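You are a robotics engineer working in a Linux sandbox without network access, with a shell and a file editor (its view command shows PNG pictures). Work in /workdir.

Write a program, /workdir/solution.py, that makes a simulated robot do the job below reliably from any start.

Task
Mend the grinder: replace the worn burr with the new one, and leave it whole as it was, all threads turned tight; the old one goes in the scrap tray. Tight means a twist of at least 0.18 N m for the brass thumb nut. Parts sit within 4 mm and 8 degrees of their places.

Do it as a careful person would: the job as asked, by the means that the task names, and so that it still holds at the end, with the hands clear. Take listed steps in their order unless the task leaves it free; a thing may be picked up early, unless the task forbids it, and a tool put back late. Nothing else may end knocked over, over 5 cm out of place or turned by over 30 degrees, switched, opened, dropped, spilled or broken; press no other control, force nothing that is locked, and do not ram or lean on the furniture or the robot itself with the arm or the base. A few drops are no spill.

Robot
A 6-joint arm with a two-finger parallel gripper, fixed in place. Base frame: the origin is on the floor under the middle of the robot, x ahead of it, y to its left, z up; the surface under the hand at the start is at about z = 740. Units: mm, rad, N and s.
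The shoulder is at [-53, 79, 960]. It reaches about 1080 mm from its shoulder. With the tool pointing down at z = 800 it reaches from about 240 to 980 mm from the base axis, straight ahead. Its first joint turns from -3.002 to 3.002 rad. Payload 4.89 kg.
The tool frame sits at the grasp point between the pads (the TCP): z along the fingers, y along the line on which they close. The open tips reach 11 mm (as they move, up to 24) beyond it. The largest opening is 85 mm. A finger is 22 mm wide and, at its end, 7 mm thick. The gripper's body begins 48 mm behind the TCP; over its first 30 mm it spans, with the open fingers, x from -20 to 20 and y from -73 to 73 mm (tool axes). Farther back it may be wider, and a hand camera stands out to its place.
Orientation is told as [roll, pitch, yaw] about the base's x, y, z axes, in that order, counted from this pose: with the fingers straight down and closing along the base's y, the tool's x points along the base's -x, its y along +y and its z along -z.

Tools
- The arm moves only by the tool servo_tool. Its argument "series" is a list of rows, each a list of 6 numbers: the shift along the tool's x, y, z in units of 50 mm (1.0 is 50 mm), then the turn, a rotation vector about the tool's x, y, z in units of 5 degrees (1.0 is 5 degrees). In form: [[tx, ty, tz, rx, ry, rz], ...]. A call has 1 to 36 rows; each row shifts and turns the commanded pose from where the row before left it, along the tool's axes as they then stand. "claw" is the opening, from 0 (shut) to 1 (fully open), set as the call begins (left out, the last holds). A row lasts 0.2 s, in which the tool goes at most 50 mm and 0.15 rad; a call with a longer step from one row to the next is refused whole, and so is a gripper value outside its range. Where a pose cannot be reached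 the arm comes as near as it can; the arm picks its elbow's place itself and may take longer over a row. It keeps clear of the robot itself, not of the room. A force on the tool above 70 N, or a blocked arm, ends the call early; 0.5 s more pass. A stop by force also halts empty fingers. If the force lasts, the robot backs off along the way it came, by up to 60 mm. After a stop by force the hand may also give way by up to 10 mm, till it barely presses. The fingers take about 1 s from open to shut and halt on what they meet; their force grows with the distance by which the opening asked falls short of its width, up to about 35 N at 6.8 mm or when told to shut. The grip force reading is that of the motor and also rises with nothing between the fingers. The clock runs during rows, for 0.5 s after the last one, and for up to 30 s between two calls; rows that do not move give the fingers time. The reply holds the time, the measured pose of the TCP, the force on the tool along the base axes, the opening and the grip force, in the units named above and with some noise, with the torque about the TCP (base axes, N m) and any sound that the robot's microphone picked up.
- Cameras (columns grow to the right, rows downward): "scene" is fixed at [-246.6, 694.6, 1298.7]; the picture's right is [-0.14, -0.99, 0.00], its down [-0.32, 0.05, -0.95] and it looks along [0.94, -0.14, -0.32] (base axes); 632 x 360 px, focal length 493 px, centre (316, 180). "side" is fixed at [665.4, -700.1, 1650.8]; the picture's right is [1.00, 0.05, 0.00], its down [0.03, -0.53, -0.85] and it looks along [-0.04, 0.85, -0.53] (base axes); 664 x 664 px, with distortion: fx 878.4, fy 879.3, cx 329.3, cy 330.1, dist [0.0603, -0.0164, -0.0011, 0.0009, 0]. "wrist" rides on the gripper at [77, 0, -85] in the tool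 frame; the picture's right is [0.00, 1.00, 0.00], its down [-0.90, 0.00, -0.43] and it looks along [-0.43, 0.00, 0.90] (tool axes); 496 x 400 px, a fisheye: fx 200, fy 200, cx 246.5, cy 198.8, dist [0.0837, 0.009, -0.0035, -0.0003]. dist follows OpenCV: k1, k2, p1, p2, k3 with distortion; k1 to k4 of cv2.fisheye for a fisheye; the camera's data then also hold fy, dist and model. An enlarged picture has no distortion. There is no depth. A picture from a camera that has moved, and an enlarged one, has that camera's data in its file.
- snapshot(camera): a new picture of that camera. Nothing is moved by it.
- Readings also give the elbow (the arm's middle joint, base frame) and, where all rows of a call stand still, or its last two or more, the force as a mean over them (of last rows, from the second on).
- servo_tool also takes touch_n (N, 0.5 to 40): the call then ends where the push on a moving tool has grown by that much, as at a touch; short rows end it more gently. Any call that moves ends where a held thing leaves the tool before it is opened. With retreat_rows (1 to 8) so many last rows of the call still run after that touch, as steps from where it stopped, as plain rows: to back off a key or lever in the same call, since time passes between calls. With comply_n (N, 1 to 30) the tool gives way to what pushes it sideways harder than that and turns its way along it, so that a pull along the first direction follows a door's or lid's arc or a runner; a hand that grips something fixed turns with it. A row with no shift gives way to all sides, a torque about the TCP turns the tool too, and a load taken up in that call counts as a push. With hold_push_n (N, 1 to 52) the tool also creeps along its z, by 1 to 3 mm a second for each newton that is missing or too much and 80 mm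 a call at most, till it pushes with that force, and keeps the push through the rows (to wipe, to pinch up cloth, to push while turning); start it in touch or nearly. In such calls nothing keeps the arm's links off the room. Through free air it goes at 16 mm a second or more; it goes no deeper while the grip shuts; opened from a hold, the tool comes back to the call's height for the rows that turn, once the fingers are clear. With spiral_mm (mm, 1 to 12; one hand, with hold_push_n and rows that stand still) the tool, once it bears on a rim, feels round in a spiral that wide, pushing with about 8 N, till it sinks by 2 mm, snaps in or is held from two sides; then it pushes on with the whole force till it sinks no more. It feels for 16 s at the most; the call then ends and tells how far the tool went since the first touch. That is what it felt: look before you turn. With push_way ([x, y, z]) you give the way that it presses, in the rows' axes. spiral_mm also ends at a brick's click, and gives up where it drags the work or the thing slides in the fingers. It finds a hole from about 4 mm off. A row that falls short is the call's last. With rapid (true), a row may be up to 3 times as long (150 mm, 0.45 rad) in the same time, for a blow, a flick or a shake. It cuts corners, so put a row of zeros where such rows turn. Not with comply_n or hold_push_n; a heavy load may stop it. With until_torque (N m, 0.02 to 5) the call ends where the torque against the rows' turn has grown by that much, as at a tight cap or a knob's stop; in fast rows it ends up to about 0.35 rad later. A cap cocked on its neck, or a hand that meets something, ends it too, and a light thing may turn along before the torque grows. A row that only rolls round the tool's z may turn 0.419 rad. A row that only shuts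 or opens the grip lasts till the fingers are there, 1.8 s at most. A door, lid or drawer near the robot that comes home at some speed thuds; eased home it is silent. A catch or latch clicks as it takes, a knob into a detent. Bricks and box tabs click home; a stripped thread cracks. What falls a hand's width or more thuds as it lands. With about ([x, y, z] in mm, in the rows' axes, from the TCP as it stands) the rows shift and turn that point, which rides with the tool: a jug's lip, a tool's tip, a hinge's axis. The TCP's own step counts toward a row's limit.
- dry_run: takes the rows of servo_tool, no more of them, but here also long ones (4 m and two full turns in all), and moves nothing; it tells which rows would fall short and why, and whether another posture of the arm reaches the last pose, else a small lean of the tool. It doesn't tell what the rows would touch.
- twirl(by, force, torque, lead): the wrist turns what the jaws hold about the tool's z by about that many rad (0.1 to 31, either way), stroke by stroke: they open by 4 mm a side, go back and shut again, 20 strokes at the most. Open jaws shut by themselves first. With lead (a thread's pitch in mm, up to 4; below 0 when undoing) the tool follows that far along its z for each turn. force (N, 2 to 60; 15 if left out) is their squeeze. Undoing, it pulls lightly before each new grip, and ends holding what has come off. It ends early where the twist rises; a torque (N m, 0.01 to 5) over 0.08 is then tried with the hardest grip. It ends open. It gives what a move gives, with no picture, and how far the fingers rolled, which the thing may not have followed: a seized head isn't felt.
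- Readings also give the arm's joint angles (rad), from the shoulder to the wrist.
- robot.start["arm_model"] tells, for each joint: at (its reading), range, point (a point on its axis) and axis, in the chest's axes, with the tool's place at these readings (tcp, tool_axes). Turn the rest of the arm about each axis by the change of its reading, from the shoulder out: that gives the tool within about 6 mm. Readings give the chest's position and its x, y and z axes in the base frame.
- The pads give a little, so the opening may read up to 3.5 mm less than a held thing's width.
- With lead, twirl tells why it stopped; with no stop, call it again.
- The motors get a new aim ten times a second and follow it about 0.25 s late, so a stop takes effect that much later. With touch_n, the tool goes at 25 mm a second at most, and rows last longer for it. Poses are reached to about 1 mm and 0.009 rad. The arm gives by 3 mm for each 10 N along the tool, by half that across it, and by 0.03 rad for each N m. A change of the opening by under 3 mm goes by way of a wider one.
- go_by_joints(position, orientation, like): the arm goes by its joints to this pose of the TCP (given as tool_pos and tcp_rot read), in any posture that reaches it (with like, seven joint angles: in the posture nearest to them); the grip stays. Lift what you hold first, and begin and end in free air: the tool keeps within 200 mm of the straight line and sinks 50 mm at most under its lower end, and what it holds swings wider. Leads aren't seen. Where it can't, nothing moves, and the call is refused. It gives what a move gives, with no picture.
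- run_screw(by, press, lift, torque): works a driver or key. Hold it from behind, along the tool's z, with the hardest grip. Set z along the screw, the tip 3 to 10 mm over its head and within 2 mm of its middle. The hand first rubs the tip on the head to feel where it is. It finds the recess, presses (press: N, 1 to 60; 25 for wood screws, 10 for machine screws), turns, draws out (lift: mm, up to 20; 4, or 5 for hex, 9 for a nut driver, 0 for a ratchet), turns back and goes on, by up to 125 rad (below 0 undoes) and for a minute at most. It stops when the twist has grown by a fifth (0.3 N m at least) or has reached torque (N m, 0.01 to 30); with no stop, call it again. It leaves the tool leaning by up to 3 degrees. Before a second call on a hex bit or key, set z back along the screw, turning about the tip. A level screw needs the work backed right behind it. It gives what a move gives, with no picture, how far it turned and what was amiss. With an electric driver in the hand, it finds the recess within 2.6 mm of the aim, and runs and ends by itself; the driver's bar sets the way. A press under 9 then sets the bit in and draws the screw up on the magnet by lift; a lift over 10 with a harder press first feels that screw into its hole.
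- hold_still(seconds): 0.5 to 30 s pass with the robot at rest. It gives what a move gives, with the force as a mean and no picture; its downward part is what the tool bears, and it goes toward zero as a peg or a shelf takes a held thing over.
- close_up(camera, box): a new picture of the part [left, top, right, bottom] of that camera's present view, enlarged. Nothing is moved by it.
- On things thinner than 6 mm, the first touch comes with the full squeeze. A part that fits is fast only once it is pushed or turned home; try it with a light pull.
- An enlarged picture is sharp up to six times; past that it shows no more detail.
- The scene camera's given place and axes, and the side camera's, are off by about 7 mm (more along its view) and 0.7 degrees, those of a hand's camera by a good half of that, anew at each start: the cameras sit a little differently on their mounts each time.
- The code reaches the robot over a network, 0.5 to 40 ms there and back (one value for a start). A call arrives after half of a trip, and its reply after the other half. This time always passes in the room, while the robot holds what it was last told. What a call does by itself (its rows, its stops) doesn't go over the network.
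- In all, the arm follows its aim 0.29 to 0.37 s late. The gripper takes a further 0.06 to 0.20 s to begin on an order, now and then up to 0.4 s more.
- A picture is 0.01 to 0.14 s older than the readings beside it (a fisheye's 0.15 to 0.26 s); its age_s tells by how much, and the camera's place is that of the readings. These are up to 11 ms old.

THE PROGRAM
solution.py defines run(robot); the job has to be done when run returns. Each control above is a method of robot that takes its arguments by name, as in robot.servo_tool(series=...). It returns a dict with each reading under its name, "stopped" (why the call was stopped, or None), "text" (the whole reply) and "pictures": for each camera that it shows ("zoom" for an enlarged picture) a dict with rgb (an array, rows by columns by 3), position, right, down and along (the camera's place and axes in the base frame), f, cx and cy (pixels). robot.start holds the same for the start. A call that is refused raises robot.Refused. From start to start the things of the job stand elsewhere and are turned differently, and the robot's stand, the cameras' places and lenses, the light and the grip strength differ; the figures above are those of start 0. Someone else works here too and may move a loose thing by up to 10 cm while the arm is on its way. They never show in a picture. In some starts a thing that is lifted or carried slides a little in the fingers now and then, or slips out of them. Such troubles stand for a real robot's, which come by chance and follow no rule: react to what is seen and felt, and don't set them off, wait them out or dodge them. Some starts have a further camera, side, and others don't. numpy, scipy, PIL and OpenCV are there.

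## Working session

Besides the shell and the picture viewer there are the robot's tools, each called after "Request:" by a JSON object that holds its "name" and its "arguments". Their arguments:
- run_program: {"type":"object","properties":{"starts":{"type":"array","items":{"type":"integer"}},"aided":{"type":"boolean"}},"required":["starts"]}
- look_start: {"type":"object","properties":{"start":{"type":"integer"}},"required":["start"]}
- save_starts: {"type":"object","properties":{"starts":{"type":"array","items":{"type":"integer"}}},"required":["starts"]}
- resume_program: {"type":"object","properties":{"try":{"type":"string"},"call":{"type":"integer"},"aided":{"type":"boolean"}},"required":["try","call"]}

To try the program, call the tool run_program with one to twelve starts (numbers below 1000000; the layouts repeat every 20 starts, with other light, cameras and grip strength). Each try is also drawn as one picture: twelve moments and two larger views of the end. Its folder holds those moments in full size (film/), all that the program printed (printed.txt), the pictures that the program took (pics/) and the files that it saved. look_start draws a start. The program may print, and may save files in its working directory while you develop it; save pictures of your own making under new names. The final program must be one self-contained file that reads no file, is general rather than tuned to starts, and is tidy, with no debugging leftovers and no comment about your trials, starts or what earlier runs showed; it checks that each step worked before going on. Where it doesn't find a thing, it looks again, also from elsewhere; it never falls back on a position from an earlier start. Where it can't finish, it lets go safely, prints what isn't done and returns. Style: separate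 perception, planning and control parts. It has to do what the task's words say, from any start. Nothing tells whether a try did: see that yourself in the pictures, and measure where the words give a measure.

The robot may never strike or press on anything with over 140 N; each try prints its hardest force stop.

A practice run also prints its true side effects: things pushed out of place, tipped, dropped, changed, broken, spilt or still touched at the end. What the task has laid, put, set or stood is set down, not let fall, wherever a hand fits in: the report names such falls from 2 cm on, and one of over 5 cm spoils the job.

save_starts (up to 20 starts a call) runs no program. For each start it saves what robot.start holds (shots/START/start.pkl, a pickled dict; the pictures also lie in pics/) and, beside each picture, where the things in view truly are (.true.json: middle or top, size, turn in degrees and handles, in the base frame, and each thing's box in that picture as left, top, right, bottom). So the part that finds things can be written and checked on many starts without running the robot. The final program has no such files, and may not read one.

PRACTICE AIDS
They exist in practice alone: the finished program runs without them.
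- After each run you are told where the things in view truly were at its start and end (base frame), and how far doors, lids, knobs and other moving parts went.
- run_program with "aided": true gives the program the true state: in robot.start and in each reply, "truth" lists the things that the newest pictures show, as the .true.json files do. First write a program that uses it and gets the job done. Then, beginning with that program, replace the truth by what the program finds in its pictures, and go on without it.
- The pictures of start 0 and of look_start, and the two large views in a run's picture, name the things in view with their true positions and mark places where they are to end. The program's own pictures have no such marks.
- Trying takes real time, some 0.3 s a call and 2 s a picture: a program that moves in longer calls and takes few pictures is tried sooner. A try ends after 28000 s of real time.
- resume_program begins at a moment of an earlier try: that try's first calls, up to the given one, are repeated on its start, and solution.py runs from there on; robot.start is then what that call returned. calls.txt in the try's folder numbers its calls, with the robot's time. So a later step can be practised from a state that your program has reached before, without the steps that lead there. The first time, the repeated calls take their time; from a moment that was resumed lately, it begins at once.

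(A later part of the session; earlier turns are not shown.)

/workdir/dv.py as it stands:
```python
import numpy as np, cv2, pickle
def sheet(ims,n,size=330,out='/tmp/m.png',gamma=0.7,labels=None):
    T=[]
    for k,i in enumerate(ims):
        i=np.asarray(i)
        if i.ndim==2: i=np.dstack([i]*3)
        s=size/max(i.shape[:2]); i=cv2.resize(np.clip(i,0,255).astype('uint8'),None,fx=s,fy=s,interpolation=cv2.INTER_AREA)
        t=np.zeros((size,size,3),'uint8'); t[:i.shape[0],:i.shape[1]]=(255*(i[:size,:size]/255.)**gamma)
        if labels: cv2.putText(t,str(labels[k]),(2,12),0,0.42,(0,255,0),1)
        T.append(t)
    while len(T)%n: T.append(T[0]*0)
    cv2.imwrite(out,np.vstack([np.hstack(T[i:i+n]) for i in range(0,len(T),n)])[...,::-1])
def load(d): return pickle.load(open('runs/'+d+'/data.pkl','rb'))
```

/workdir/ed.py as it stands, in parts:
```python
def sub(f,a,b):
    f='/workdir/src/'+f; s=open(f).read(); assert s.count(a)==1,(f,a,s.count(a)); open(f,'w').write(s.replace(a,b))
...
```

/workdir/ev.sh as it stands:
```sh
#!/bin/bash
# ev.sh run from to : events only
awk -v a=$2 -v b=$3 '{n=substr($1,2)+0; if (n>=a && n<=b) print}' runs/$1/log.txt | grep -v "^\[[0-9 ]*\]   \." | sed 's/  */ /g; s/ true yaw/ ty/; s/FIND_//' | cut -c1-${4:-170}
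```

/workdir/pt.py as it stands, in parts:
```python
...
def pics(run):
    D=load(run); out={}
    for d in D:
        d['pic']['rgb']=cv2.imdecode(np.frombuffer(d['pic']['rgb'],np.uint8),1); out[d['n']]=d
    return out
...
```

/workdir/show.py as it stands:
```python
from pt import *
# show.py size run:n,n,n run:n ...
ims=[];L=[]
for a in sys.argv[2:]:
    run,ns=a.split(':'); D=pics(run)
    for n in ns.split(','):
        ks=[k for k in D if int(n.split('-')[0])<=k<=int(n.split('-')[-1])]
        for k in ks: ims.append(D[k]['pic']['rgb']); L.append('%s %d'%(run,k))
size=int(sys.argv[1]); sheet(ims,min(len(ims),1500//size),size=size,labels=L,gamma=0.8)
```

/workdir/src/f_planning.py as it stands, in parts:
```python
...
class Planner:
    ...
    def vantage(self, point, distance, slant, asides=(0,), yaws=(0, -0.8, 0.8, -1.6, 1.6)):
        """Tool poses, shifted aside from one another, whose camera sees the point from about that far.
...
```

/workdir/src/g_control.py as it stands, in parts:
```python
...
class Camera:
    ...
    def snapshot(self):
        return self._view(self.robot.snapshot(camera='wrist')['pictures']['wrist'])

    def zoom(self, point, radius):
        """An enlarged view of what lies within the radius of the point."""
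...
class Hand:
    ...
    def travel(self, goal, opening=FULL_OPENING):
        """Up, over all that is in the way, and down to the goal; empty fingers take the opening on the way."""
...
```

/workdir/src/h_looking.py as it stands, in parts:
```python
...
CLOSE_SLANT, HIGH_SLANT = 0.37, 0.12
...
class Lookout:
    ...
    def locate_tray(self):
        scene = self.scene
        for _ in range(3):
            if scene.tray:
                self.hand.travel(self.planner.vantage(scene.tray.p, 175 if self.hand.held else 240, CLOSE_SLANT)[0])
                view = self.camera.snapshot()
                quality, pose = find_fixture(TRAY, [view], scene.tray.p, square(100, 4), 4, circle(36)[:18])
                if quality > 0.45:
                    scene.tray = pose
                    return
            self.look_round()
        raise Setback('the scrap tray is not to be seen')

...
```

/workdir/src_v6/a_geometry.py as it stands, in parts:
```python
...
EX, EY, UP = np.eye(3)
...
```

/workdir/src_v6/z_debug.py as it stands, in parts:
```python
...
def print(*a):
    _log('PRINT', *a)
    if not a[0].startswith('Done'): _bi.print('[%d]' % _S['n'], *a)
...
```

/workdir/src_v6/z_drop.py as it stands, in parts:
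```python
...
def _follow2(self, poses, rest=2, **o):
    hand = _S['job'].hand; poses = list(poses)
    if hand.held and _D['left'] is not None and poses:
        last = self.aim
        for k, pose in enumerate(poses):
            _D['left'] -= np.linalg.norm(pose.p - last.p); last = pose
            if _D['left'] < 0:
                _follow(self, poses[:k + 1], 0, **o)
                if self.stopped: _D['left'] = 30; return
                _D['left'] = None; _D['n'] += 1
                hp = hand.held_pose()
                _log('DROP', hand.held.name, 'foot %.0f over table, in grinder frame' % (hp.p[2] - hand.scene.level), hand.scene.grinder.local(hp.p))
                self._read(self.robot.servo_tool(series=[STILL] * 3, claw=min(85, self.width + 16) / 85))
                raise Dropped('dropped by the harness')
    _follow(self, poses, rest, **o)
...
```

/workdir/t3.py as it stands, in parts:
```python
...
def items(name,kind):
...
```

```bash
cd /workdir && cat > t40.py <<'E'
from pt import *
import re
D=pics('032_start183'); L=open('runs/032_start183/log.txt').read()
ns=[int(m[1]) for m in re.finditer(r'\[(\d+) \d+\] FIND_(?:PART|ANYHOW) hopper v\d.*? q 0\.[4-9]',L)]
ks=sorted({k for n in ns for k in [x for x in sorted(D) if x<=n][-2:]})
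ks=ks[::max(1,len(ks)//6)][:6]+[8,12,16,20]
ks=[min(D,key=lambda x:abs(x-k)) for k in ks]
sheet([D[k]['pic']['rgb'] for k in ks],5,size=300,labels=[str(k) for k in ks],gamma=0.7)
E
python3 t40.py
```

```text
(no output)
```

View /tmp/m.png

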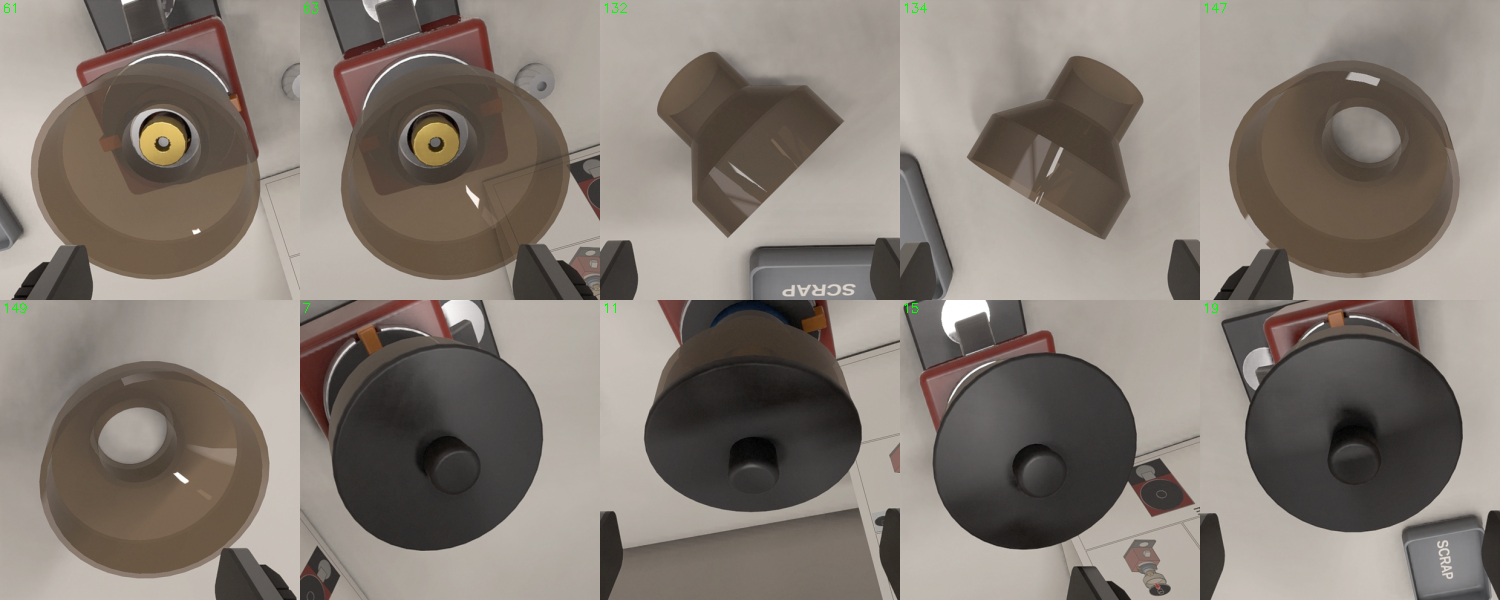

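```bash
cd /workdir && python3 - <<'E'
from ed import *
sub('h_looking.py','''        for _ in range(3):
            if scene.tray:
                self.hand.travel(self.planner.vantage(scene.tray.p, 175 if self.hand.held else 240, CLOSE_SLANT)[0])
                view = self.camera.snapshot()
''','''        for distance in (175, 240, 240):
            if scene.tray:
                self.hand.travel(self.planner.vantage(scene.tray.p, distance, CLOSE_SLANT)[0])
                view = self.camera.zoom(scene.tray.p + UP * 25, 130)
''')
E
rm -rf src_v7; cp -r src src_v7; echo "_D.update(far=0.75, p=0.3, most=3)" > exp.py; ./build.sh src/z_debug.py src/z_drop.py exp.py
```

```text
2071 solution.py
```

Request:
{"name": "run_program", "arguments": {"starts": [200,201,202,204,205,207,208,210,213,214,216,219], "aided": true}}

```text
start 200: the program ran to its end; ended at 1315 s after 437 calls; force stops 0; side effects: none; picture: runs/033_start200/film.png
truly, at the start (base frame, mm): new burr middle [573.0, 485.0, 752.0], turned -158.0 degrees; ring carrier middle [689.0, 456.0, 874.0], turned -45.0 degrees; hopper gasket middle [689.0, 456.0, 874.0], turned -45.0 degrees; grinder hopper middle [689.0, 456.0, 922.0], turned -45.0 degrees; grinder lid middle [689.0, 456.0, 972.0], turned -45.0 degrees; scrap tray top [944.0, 286.0, 744.0], turned -45.0 degrees
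truly, at the end (base frame, mm): new burr middle [690.0, 456.0, 867.0], turned -175.0 degrees; ring carrier middle [690.0, 457.0, 874.0], turned -45.0 degrees; hopper gasket middle [689.0, 457.0, 874.0], turned -45.0 degrees; grinder hopper middle [690.0, 456.0, 922.0], turned -42.0 degrees; grinder lid middle [690.0, 456.0, 972.0], turned -45.0 degrees; worn burr middle [919.0, 284.0, 756.0], turned -19.0 degrees; scrap tray top [944.0, 286.0, 744.0], turned -45.0 degrees
[145] Trying again: dropped by the harness.
[231] Trying again: the part slipped out of the fingers.
[284] Trying again: dropped by the harness.
[329] Trying again: dropped by the harness.

start 201: the program ran to its end; ended at 1009 s after 358 calls; force stops 0; side effects: mill hopper on the floor; picture: runs/033_start201/film.png
truly, at the start (base frame, mm): new burr middle [403.0, 489.0, 752.0], turned -35.0 degrees; ring carrier middle [583.0, 421.0, 874.0], turned -45.0 degrees; hopper gasket middle [583.0, 421.0, 874.0], turned -45.0 degrees; grinder hopper middle [583.0, 421.0, 922.0], turned -45.0 degrees; grinder lid middle [583.0, 421.0, 972.0], turned -45.0 degrees; scrap tray top [838.0, 251.0, 744.0], turned -45.0 degrees
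truly, at the end (base frame, mm): new burr middle [403.0, 489.0, 752.0], turned -35.0 degrees; bean auger middle [583.0, 421.0, 885.0], turned -45.0 degrees; ring carrier middle [584.0, 422.0, 874.0], turned -45.0 degrees; hopper gasket middle [584.0, 423.0, 874.0], turned -44.0 degrees; grinder hopper middle [225.0, -645.0, 42.0], turned 126.0 degrees; grinder lid middle [643.0, 220.0, 754.0], turned -75.0 degrees; brass thumb nut middle [583.0, 421.0, 898.0], turned -45.0 degrees; worn burr middle [583.0, 421.0, 867.0], turned -45.0 degrees; scrap tray top [838.0, 251.0, 744.0], turned -45.0 degrees
[69] Trying again: dropped by the harness.
[357] Stopped: the hopper is not to be seen. Not done: take off the hopper; take off the ring carrier; take off the thumb nut; take off the auger; put the worn burr in the scrap tray; fit the new burr; fit the auger; fit the thumb nut; fit the ring carrier; fit the hopper; fit the lid.

start 202: the program ran to its end; ended at 1321 s after 426 calls; force stops 0; side effects: none; picture: runs/033_start202/film.png
truly, at the start (base frame, mm): new burr middle [770.0, 105.0, 752.0], turned 81.0 degrees; ring carrier middle [660.0, -15.0, 874.0], turned -90.0 degrees; hopper gasket middle [660.0, -15.0, 874.0], turned -90.0 degrees; grinder hopper middle [660.0, -15.0, 922.0], turned -90.0 degrees; grinder lid middle [660.0, -15.0, 972.0], turned -90.0 degrees; scrap tray top [720.0, -315.0, 744.0], turned -90.0 degrees
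truly, at the end (base frame, mm): new burr middle [660.0, -15.0, 867.0], turned 66.0 degrees; ring carrier middle [660.0, -15.0, 874.0], turned -89.0 degrees; hopper gasket middle [660.0, -15.0, 874.0], turned -89.0 degrees; grinder hopper middle [660.0, -15.0, 922.0], turned -129.0 degrees; grinder lid middle [660.0, -15.0, 972.0], turned -90.0 degrees; worn burr middle [720.0, -315.0, 756.0], turned -99.0 degrees; scrap tray top [720.0, -315.0, 744.0], turned -90.0 degrees; coffee grinder middle [631.0, -15.0, 821.0], turned -90.0 degrees
[69] Trying again: dropped by the harness.
[203] Trying again: dropped by the harness.
[243] Trying again: dropped by the harness.

start 204: the program ran to its end; ended at 1378 s after 494 calls; force stops 0; side effects: none; picture: runs/033_start204/film.png
truly, at the start (base frame, mm): new burr middle [471.0, 385.0, 752.0], turned -171.0 degrees; ring carrier middle [654.0, 421.0, 874.0], turned -45.0 degrees; hopper gasket middle [654.0, 421.0, 874.0], turned -45.0 degrees; grinder hopper middle [654.0, 421.0, 922.0], turned -45.0 degrees; grinder lid middle [654.0, 421.0, 972.0], turned -45.0 degrees; scrap tray top [909.0, 251.0, 744.0], turned -45.0 degrees
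truly, at the end (base frame, mm): new burr middle [654.0, 421.0, 867.0], turned 121.0 degrees; ring carrier middle [654.0, 421.0, 874.0], turned -45.0 degrees; hopper gasket middle [654.0, 421.0, 874.0], turned -45.0 degrees; grinder hopper middle [654.0, 420.0, 922.0], turned -45.0 degrees; grinder lid middle [654.0, 421.0, 972.0], turned -45.0 degrees; worn burr middle [909.0, 252.0, 756.0], turned -52.0 degrees; scrap tray top [909.0, 251.0, 744.0], turned -45.0 degrees
[185] Trying again: dropped by the harness.
[246] Trying again: dropped by the harness.
[311] Trying again: dropped by the harness.

start 205: the program ran to its end; ended at 1179 s after 397 calls; force stops 0; side effects: none; picture: runs/033_start205/film.png
truly, at the start (base frame, mm): new burr middle [-13.0, 498.0, 752.0], turned 72.0 degrees; ring carrier middle [165.0, 660.0, 874.0], turned 0.0 degrees; hopper gasket middle [165.0, 660.0, 874.0], turned 0.0 degrees; grinder hopper middle [165.0, 660.0, 922.0], turned 0.0 degrees; grinder lid middle [165.0, 660.0, 972.0], turned 0.0 degrees; scrap tray top [465.0, 720.0, 744.0], turned 0.0 degrees
truly, at the end (base frame, mm): new burr middle [165.0, 659.0, 867.0], turned 57.0 degrees; ring carrier middle [165.0, 660.0, 874.0], turned 0.0 degrees; hopper gasket middle [166.0, 660.0, 874.0], turned 0.0 degrees; grinder hopper middle [165.0, 660.0, 922.0], turned 1.0 degrees; grinder lid middle [165.0, 660.0, 972.0], turned 0.0 degrees; worn burr middle [465.0, 718.0, 756.0], turned -24.0 degrees; scrap tray top [465.0, 720.0, 744.0], turned 0.0 degrees; coffee grinder middle [165.0, 630.0, 821.0], turned 0.0 degrees
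[224] Trying again: dropped by the harness.
[268] Trying again: dropped by the harness.

start 207: the program ran to its end; ended at 2114 s after 791 calls; force stops 0; side effects: none; picture: runs/033_start207/film.png
truly, at the start (base frame, mm): new burr middle [274.0, 518.0, 752.0], turned 108.0 degrees; ring carrier middle [619.0, 527.0, 874.0], turned -45.0 degrees; hopper gasket middle [619.0, 527.0, 874.0], turned -45.0 degrees; grinder hopper middle [619.0, 527.0, 922.0], turned -45.0 degrees; grinder lid middle [619.0, 527.0, 972.0], turned -45.0 degrees; scrap tray top [873.0, 357.0, 744.0], turned -45.0 degrees
truly, at the end (base frame, mm): new burr middle [619.0, 527.0, 867.0], turned 78.0 degrees; bean auger middle [619.0, 528.0, 885.0], turned -45.0 degrees; ring carrier middle [619.0, 527.0, 874.0], turned 134.0 degrees; hopper gasket middle [451.0, 416.0, 745.0], turned -70.0 degrees; grinder hopper middle [678.0, 326.0, 782.0], turned -91.0 degrees; grinder lid middle [479.0, 647.0, 754.0], turned -19.0 degrees; brass thumb nut middle [619.0, 527.0, 898.0], turned 161.0 degrees; worn burr middle [869.0, 358.0, 759.0], turned -135.0 degrees; scrap tray top [873.0, 357.0, 744.0], turned -45.0 degrees
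[86] Trying again: dropped by the harness.
[110] Trying again: the fingers missed the ring carrier.
[143] Trying again: something is under the ring carrier.
[158] Trying again: the fingers missed the ring carrier.
[167] Trying again: the fingers missed the ring carrier.
[311] Trying again: dropped by the harness.
[352] Trying again: dropped by the harness.
[518] Trying again: there is no seat under the hopper.
[546] Trying again: there is no seat under the hopper.
[575] Trying again: there is no seat under the hopper.
[603] Trying again: there is no seat under the hopper.
[631] Trying again: there is no seat under the hopper.
[659] Trying again: there is no seat under the hopper.
[688] Trying again: there is no seat under the hopper.
[717] Trying again: there is no seat under the hopper.
[745] Trying again: there is no seat under the hopper.
[774] Trying again: there is no seat under the hopper.
[790] Stopped: 20 attempts have failed. Not done: fit the hopper; fit the lid.

start 208: the program ran to its end; ended at 1380 s after 459 calls; force stops 0; side effects: none; picture: runs/033_start208/film.png
truly, at the start (base frame, mm): new burr middle [516.0, 215.0, 752.0], turned 1.0 degrees; ring carrier middle [654.0, 350.0, 874.0], turned -45.0 degrees; hopper gasket middle [654.0, 350.0, 874.0], turned -45.0 degrees; grinder hopper middle [654.0, 350.0, 922.0], turned -45.0 degrees; grinder lid middle [654.0, 350.0, 972.0], turned -45.0 degrees; scrap tray top [909.0, 180.0, 744.0], turned -45.0 degrees; coffee grinder middle [633.0, 329.0, 821.0], turned -45.0 degrees
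truly, at the end (base frame, mm): new burr middle [654.0, 350.0, 867.0], turned 1.0 degrees; ring carrier middle [654.0, 349.0, 874.0], turned -45.0 degrees; hopper gasket middle [653.0, 350.0, 874.0], turned -46.0 degrees; grinder hopper middle [654.0, 349.0, 922.0], turned -46.0 degrees; grinder lid middle [654.0, 350.0, 972.0], turned -46.0 degrees; worn burr middle [908.0, 179.0, 756.0], turned 155.0 degrees; scrap tray top [909.0, 180.0, 744.0], turned -45.0 degrees
[89] Trying again: dropped by the harness.
[164] Trying again: dropped by the harness.
[238] Trying again: dropped by the harness.
[396] Trying again: the part slipped out of the fingers.

start 210: the program ran to its end; ended at 1426 s after 481 calls; force stops 0; side effects: none; picture: runs/033_start210/film.png
truly, at the start (base frame, mm): new burr middle [292.0, 376.0, 752.0], turned 147.0 degrees; ring carrier middle [548.0, 456.0, 874.0], turned -45.0 degrees; hopper gasket middle [548.0, 456.0, 874.0], turned -45.0 degrees; grinder hopper middle [548.0, 456.0, 922.0], turned -45.0 degrees; grinder lid middle [548.0, 456.0, 972.0], turned -45.0 degrees; scrap tray top [803.0, 287.0, 744.0], turned -45.0 degrees
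truly, at the end (base frame, mm): new burr middle [548.0, 457.0, 867.0], turned 138.0 degrees; ring carrier middle [548.0, 456.0, 874.0], turned -45.0 degrees; hopper gasket middle [548.0, 457.0, 874.0], turned -45.0 degrees; grinder hopper middle [548.0, 456.0, 922.0], turned -45.0 degrees; grinder lid middle [548.0, 456.0, 972.0], turned -45.0 degrees; worn burr middle [803.0, 287.0, 756.0], turned -71.0 degrees; scrap tray top [803.0, 287.0, 744.0], turned -45.0 degrees; coffee grinder middle [527.0, 435.0, 821.0], turned -45.0 degrees
[90] Trying again: dropped by the harness.
[166] Trying again: dropped by the harness.
[302] Trying again: dropped by the harness.

start 213: the program ran to its end; ended at 1387 s after 461 calls; force stops 0; side effects: none; picture: runs/033_start213/film.png
truly, at the start (base frame, mm): new burr middle [742.0, 546.0, 752.0], turned 80.0 degrees; ring carrier middle [654.0, 421.0, 874.0], turned -45.0 degrees; hopper gasket middle [654.0, 421.0, 874.0], turned -45.0 degrees; grinder hopper middle [654.0, 421.0, 922.0], turned -45.0 degrees; grinder lid middle [654.0, 421.0, 972.0], turned -45.0 degrees; scrap tray top [909.0, 251.0, 744.0], turned -45.0 degrees
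truly, at the end (base frame, mm): new burr middle [654.0, 421.0, 867.0], turned 110.0 degrees; ring carrier middle [655.0, 420.0, 874.0], turned -45.0 degrees; hopper gasket middle [655.0, 420.0, 874.0], turned -45.0 degrees; grinder hopper middle [655.0, 420.0, 922.0], turned -46.0 degrees; grinder lid middle [654.0, 421.0, 972.0], turned -45.0 degrees; worn burr middle [909.0, 251.0, 756.0], turned -117.0 degrees; scrap tray top [909.0, 251.0, 744.0], turned -45.0 degrees
[89] Trying again: dropped by the harness.
[185] Trying again: the part slipped out of the fingers.
[207] Trying again: dropped by the harness.
[324] Trying again: the part slipped out of the fingers.

start 214: the program ran to its end; ended at 1871 s after 718 calls; force stops 0; side effects: none; picture: runs/033_start214/film.png
truly, at the start (base frame, mm): new burr middle [556.0, -48.0, 752.0], turned -91.0 degrees; ring carrier middle [660.0, -165.0, 874.0], turned -90.0 degrees; hopper gasket middle [660.0, -165.0, 874.0], turned -90.0 degrees; grinder hopper middle [660.0, -165.0, 922.0], turned -90.0 degrees; grinder lid middle [660.0, -165.0, 972.0], turned -90.0 degrees; scrap tray top [720.0, -465.0, 744.0], turned -90.0 degrees
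truly, at the end (base frame, mm): new burr middle [659.0, -166.0, 867.0], turned -102.0 degrees; ring carrier middle [660.0, -165.0, 874.0], turned -91.0 degrees; hopper gasket middle [659.0, -165.0, 874.0], turned -90.0 degrees; grinder hopper middle [660.0, -165.0, 922.0], turned -91.0 degrees; grinder lid middle [840.0, -125.0, 754.0], turned -50.0 degrees; worn burr middle [719.0, -465.0, 756.0], turned -118.0 degrees; scrap tray top [720.0, -465.0, 744.0], turned -90.0 degrees; coffee grinder middle [630.0, -165.0, 821.0], turned -90.0 degrees
[90] Trying again: dropped by the harness.
[204] Trying again: dropped by the harness.
[243] Trying again: dropped by the harness.
[716] Stopped: 20 attempts have failed. Not done: fit the lid.

start 216: the program ran to its end; ended at 2369 s after 931 calls; force stops 0; side effects: none; picture: runs/033_start216/film.png
truly, at the start (base frame, mm): new burr middle [406.0, 308.0, 752.0], turned 119.0 degrees; ring carrier middle [689.0, 385.0, 874.0], turned -45.0 degrees; hopper gasket middle [689.0, 385.0, 874.0], turned -45.0 degrees; grinder hopper middle [689.0, 385.0, 922.0], turned -45.0 degrees; grinder lid middle [689.0, 385.0, 972.0], turned -45.0 degrees; scrap tray top [944.0, 216.0, 744.0], turned -45.0 degrees
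truly, at the end (base frame, mm): new burr middle [690.0, 385.0, 867.0], turned 104.0 degrees; bean auger middle [689.0, 385.0, 885.0], turned -45.0 degrees; ring carrier middle [690.0, 385.0, 874.0], turned 135.0 degrees; hopper gasket middle [572.0, 230.0, 745.0], turned -72.0 degrees; grinder hopper middle [750.0, 185.0, 782.0], turned -79.0 degrees; grinder lid middle [570.0, 526.0, 754.0], turned -31.0 degrees; brass thumb nut middle [689.0, 385.0, 898.0], turned 31.0 degrees; worn burr middle [943.0, 215.0, 756.0], turned -55.0 degrees; scrap tray top [944.0, 216.0, 744.0], turned -45.0 degrees
[86] Trying again: dropped by the harness.
[111] Trying again: dropped by the harness.
[137] Trying again: dropped by the harness.
[167] Trying again: something is under the ring carrier.
[323] Trying again: something is under the ring carrier.
[347] Trying again: something is under the ring carrier.
[370] Trying again: something is under the ring carrier.
[393] Trying again: something is under the ring carrier.
[417] Trying again: something is under the ring carrier.
[658] Trying again: there is no seat under the hopper.
[687] Trying again: there is no seat under the hopper.
[715] Trying again: there is no seat under the hopper.
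[743] Trying again: there is no seat under the hopper.
[772] Trying again: there is no seat under the hopper.
[800] Trying again: there is no seat under the hopper.
[828] Trying again: there is no seat under the hopper.
[857] Trying again: there is no seat under the hopper.
[885] Trying again: there is no seat under the hopper.
[914] Trying again: there is no seat under the hopper.
[930] Stopped: 20 attempts have failed. Not done: fit the hopper; fit the lid.

start 219: the program ran to its end; ended at 1698 s after 515 calls; force stops 0; side effects: none; picture: runs/033_start219/film.png
truly, at the start (base frame, mm): new burr middle [516.0, 502.0, 752.0], turned -21.0 degrees; ring carrier middle [619.0, 456.0, 874.0], turned -45.0 degrees; hopper gasket middle [619.0, 456.0, 874.0], turned -45.0 degrees; grinder hopper middle [619.0, 456.0, 922.0], turned -45.0 degrees; grinder lid middle [619.0, 456.0, 972.0], turned -45.0 degrees; scrap tray top [873.0, 287.0, 744.0], turned -45.0 degrees
truly, at the end (base frame, mm): new burr middle [618.0, 457.0, 867.0], turned 54.0 degrees; ring carrier middle [619.0, 457.0, 874.0], turned -45.0 degrees; hopper gasket middle [619.0, 457.0, 874.0], turned -45.0 degrees; grinder hopper middle [620.0, 456.0, 922.0], turned -45.0 degrees; grinder lid middle [619.0, 456.0, 972.0], turned -45.0 degrees; worn burr middle [873.0, 285.0, 756.0], turned -66.0 degrees; scrap tray top [873.0, 287.0, 744.0], turned -45.0 degrees
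[67] Trying again: dropped by the harness.
[229] Trying again: dropped by the harness.
[314] Trying again: dropped by the harness.
```

```bash
cd /workdir; ./ev.sh 033_start214 395 470 175 | head -24; echo; ./ev.sh 033_start207 80 185 175 | grep -v "FIXTURE\|BRING"; grep -h DROP runs/033*/log.txt | cut -d' ' -f4- | sort | sed 's/over table, in grinder frame//' | awk '{printf "%s; ", $0}' | sed 's/  */ /g'
```

```text
[401 1202] PART hopper v2 q 0.75 [ 659.8 -165.35 880.29] yaw -89.2 tilt 0.0 ERR [-0.2 -0.35 0.79] ty -91.0 tilt 0 (@401)
[401 1202] PRINT Done: fit the hopper.
[405 1208] PART lid v2 q 0.94 [ 842.22 -126.33 740.29] yaw -83.3 tilt 0.0 ERR [ 0.22 -0.33 0.29] ty -85.0 tilt 0 (@405)
[405 1208] PICKUP lid top None
[405 1208] PICKUP lid top None
[405 1208] PICKUP lid any ('[ 844.76 -127.42 777.01] yaw 156.7 tilt 170.0', 23, 'choice', 0)
[412 1227] IN_HAND lid q 0.85 slid [-0.08 0.11 -0.21] tipped 0.0 spin 0.0 ERR [ 0.52 -0.36 -0.01] ty -92.0 tilt 0 (@412)
[413 1230] BRING lid height 776.8
[420 1239] PART lid v2 q 0.92 [ 840.11 -125.04 740.29] yaw -92.9 tilt 0.0 ERR [ 0.11 -0.04 0.29] ty -95.0 tilt 0 (@420)
[420 1239] PICKUP lid top None
[420 1239] PICKUP lid top None
[420 1239] PICKUP lid any ('[ 842.75 -125.89 777.01] yaw 162.1 tilt 170.0', 23, 'choice', 0)
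[427 1258] IN_HAND lid q 0.90 slid [-0.76 -0.06 -0.07] tipped 0.0 spin 0.0 ERR [-0.22 -0.32 0.12] ty -107.0 tilt 0 (@427)
[429 1262] BRING lid height 777.1
[436 1271] PART lid v2 q 0.92 [ 840.17 -124.88 740.29] yaw -98.8 tilt 0.0 ERR [0.17 0.12 0.29] ty -101.0 tilt 0 (@436)
[436 1271] PICKUP lid top None
[436 1271] PICKUP lid top None
[436 1271] PICKUP lid any ('[ 842.7 -125.99 777.01] yaw 156.2 tilt 170.0', 23, 'choice', 0)
[443 1291] IN_HAND lid q 0.87 slid [-0.38 0.01 0.29] tipped 0.0 spin 0.0 ERR [-0.29 0.31 0.32] ty -107.0 tilt 0 (@443)
[444 1293] BRING lid height 777.4
[451 1302] PART lid v2 q 0.91 [ 840.02 -125.21 740.29] yaw -101.6 tilt 0.0 ERR [ 0.02 -0.21 0.29] ty -103.0 tilt 0 (@451)
[451 1302] PICKUP lid top None
[451 1302] PICKUP lid top None
[451 1302] PICKUP lid any ('[ 842.73 -125.77 777.01] yaw 168.4 tilt 170.0', 23, 'choice', 0)

[85 178] DROP ring carrier foot 146 over table, in grinder frame [ 1.25 -99.93 146.27]
[86 180] PRINT Trying again: dropped by the harness.
[96 201] ANYHOW ring carrier v4 at [ 0. 0. 156.] reach 62 q 0.32 G[ 5. 7. 125.] [625.01 527.49 847.77] yaw -18.6 tilt 7.4 ERR [182.21 110.93 98.12] ty -61.0 tilt 136 (@96)
[105 230] ANYHOW ring carrier v4 at [ 5. 7. 125.] reach 15 q 0.41 G[ -1. 1. 134.] [618.83 526.95 856.65] yaw -10.4 tilt 4.9 ERR [173.79 111.45 107.08] ty -61.0 tilt 136 (@105)
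[105 230] PICKUP ring carrier top ('[618.83 526.95 903.45] yaw -145.4 tilt 180.0', 44, 'choice', 0)
[110 250] PRINT Trying again: the fingers missed the ring carrier.
[115 256] PART ring carrier v2 q 0.28 [617.6 525.38 856.65] yaw -43.4 tilt 4.9 ERR [172.53 109.88 107.08] ty -61.0 tilt 136 (@115)
[123 276] ANYHOW ring carrier v4 at [ 0. 0. 156.] reach 62 q 0.30 G[ 6. 6. 128.] [625.25 525.65 850.6 ] yaw 23.2 tilt 6.2 ERR [181.69 109.86 101. ] ty -61.0 tilt 136 (@123)
[125 288] STRANGE_SPOTS [array([448., 413.])]
[133 306] ANYHOW ring carrier v4 at [ -40. -201. 32.] reach 32 q 0.71 G[ -46. -201. 27.] [432.38 415.91 779.56] yaw 118.6 tilt 135.5 ERR [-0.41 0.07 0.08] ty -61.0 tilt 136 (@
[133 306] PICKUP ring carrier top None
[133 306] PICKUP ring carrier any ('[426.83 415.38 789.87] yaw -174.6 tilt 174.5', 72, 'choice', 1)
[140 339] IN_HAND ring carrier q 0.79 slid [-2.26 -0.01 0.71] tipped 3.4 spin 3.1 ERR [0.34 0.52 0.12] ty -5.0 tilt 138 (@140)
[143 344] PRINT Trying again: something is under the ring carrier.
[146 349] IN_HAND ring carrier q 0.77 slid [0.09 0.02 0.45] tipped 0.0 spin -0.8 ERR [ 0.63 1.12 -0.18] ty -37.0 tilt 133 (@146)
[153 360] PART ring carrier v2 q 0.66 [404.32 386.52 780.02] yaw 137.6 tilt 136.0 ERR [-2.29 2.76 -0.57] ty -36.0 tilt 135 (@148)
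[153 360] PICKUP ring carrier top None
[153 360] PICKUP ring carrier any ('[402.1 391.24 787.95] yaw 20.4 tilt 119.4', 72, 'choice', 0)
[158 383] PRINT Trying again: the fingers missed the ring carrier.
[162 393] PART ring carrier v2 q 0.55 [401.78 376.6 780.02] yaw 149.8 tilt 136.0 ERR [-5.14 -6.39 -0.57] ty -36.0 tilt 135 (@148)
[162 393] PICKUP ring carrier top None
[162 393] PICKUP ring carrier any ('[399.25 381.16 787.95] yaw 24.3 tilt 119.4', 72, 'choice', 0)
[167 416] PRINT Trying again: the fingers missed the ring carrier.
[171 426] PART ring carrier v2 q 0.31 [411.19 370.9 780.02] yaw 157.7 tilt 136.0 ERR [2.57 0.2 4.43] ty -10.0 tilt 163 (@171)
[179 444] ANYHOW ring carrier v4 at [ -43. -248. 32.] reach 32 q 0.65 G[ -34. -248. 22.] [416.93 371.04 779.33] yaw 171.0 tilt 163.0 ERR [-0.44 0.44 -0.41] ty -10.0 tilt 163 (
[179 444] PICKUP ring carrier top None
[179 444] PICKUP ring carrier any ('[414.06 367.13 789.59] yaw -134.2 tilt 165.8', 72, 'choice', 1)
auger foot 126 [ 55.36 56.36 125.98]; auger foot 135 [ 66.58 13.73 134.92]; auger foot 154 [-52.08 7.32 153.56]; auger foot 36 [85.59 89.92 36.08]; auger foot 45 [-167.86 -67.19 45. ]; hopper foot 172 [ 48.41 -26.79 171.86]; hopper foot 174 [ -0.19 -0.89 174. ]; hopper foot 178 [ -1.69 -19.04 178.04]; new burr foot 118 [-56.7 -83.97 118.1 ]; new burr foot 91 [ -96.39 -107.07 90.8 ]; ring carrier foot 144 [ 0.6 0.29 144.38]; ring carrier foot 146 [ 1.25 -99.93 146.27]; ring carrier foot 159 [ -0.3 -1.22 159.36]; ring carrier foot 164 [ 0.33 -0.52 163.68]; ring carrier foot 167 [ 7.59 -73.23 167.18]; ring carrier foot 178 [ -0.05 -25.29 178.41]; ring carrier foot 179 [-17.35 -16.78 178.63]; ring carrier foot 180 [ 0.37 0.16 180.16]; thumb nut foot 150 [-30.65 -42.43 149.83]; thumb nut foot 174 [ 6.14 0.61 174.16];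 thumb nut foot 25 [140.79 20.21 24.96]; thumb nut foot 42 [ -94.41 -176.67 42.23]; thumb nut foot 49 [-124.36 -123.06 49.16]; thumb nut foot 59 [132.71 -1.25 58.92]; worn burr foot 100 [121.49 25.47 100.23]; worn burr foot 142 [ 0.12 0.22 142.32]; worn burr foot 142 [ -0.2 -0.1 142.49]; worn burr foot 162 [ 57.4 13.67 162.39]; worn burr foot 166 [ 38.54 9.09 165.5 ]; worn burr foot 176 [ 21.8 2.43 176.15]; worn burr foot 45 [260.03 58.03 45.33]; worn burr foot 85 [134.99 27.7 84.69]; 
```

```bash
cd /workdir && python3 show.py 300 033_start207:98-104,147-149,176-178 033_start216:150-156 | tail -3; python3 - <<'E'
from pt import *
for r in ('033_start207','033_start216'):
    D=pics(r); last=None
    for n,d in D.items():
        for t in d['truth'] or []:
            if t['name']=='hopper gasket' and n<200:
                s=(t['centre'],t['tilt']); 
                if s!=last: print(r[-3:],n,s,[(u['centre'],u['tilt']) for u in d['truth'] if u['name']=='ring carrier'], t.get('size') if last is None else '')
                last=s
E
```

```text
207 1 ([619.0, 527.0, 874.0], 0) [([619.0, 527.0, 874.0], 0)] [56.0, 55.0, 11.0]
207 90 ([450.0, 415.0, 745.0], 180) [([445.0, 417.0, 767.0], 136)] 
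207 140 ([449.0, 415.0, 745.0], 180) [([420.0, 408.0, 781.0], 138)] 
207 169 ([449.0, 416.0, 746.0], 180) [([420.0, 375.0, 763.0], 163)] 
207 186 ([449.0, 412.0, 745.0], 180) [([419.0, 367.0, 780.0], 136)] 
207 191 ([450.0, 412.0, 746.0], 180) [([428.0, 373.0, 763.0], 161)] 
216 1 ([689.0, 385.0, 874.0], 0) [([689.0, 385.0, 874.0], 0)] [56.0, 55.0, 11.0]
216 141 ([567.0, 252.0, 745.0], 180) [([567.0, 252.0, 764.0], 157)] 
216 164 ([573.0, 217.0, 745.0], 180) [([550.0, 205.0, 780.0], 147)] 
216 170 ([572.0, 217.0, 745.0], 180) [([552.0, 206.0, 784.0], 143)] 
216 178 ([571.0, 217.0, 746.0], 180) [([526.0, 204.0, 763.0], 162)] 
```

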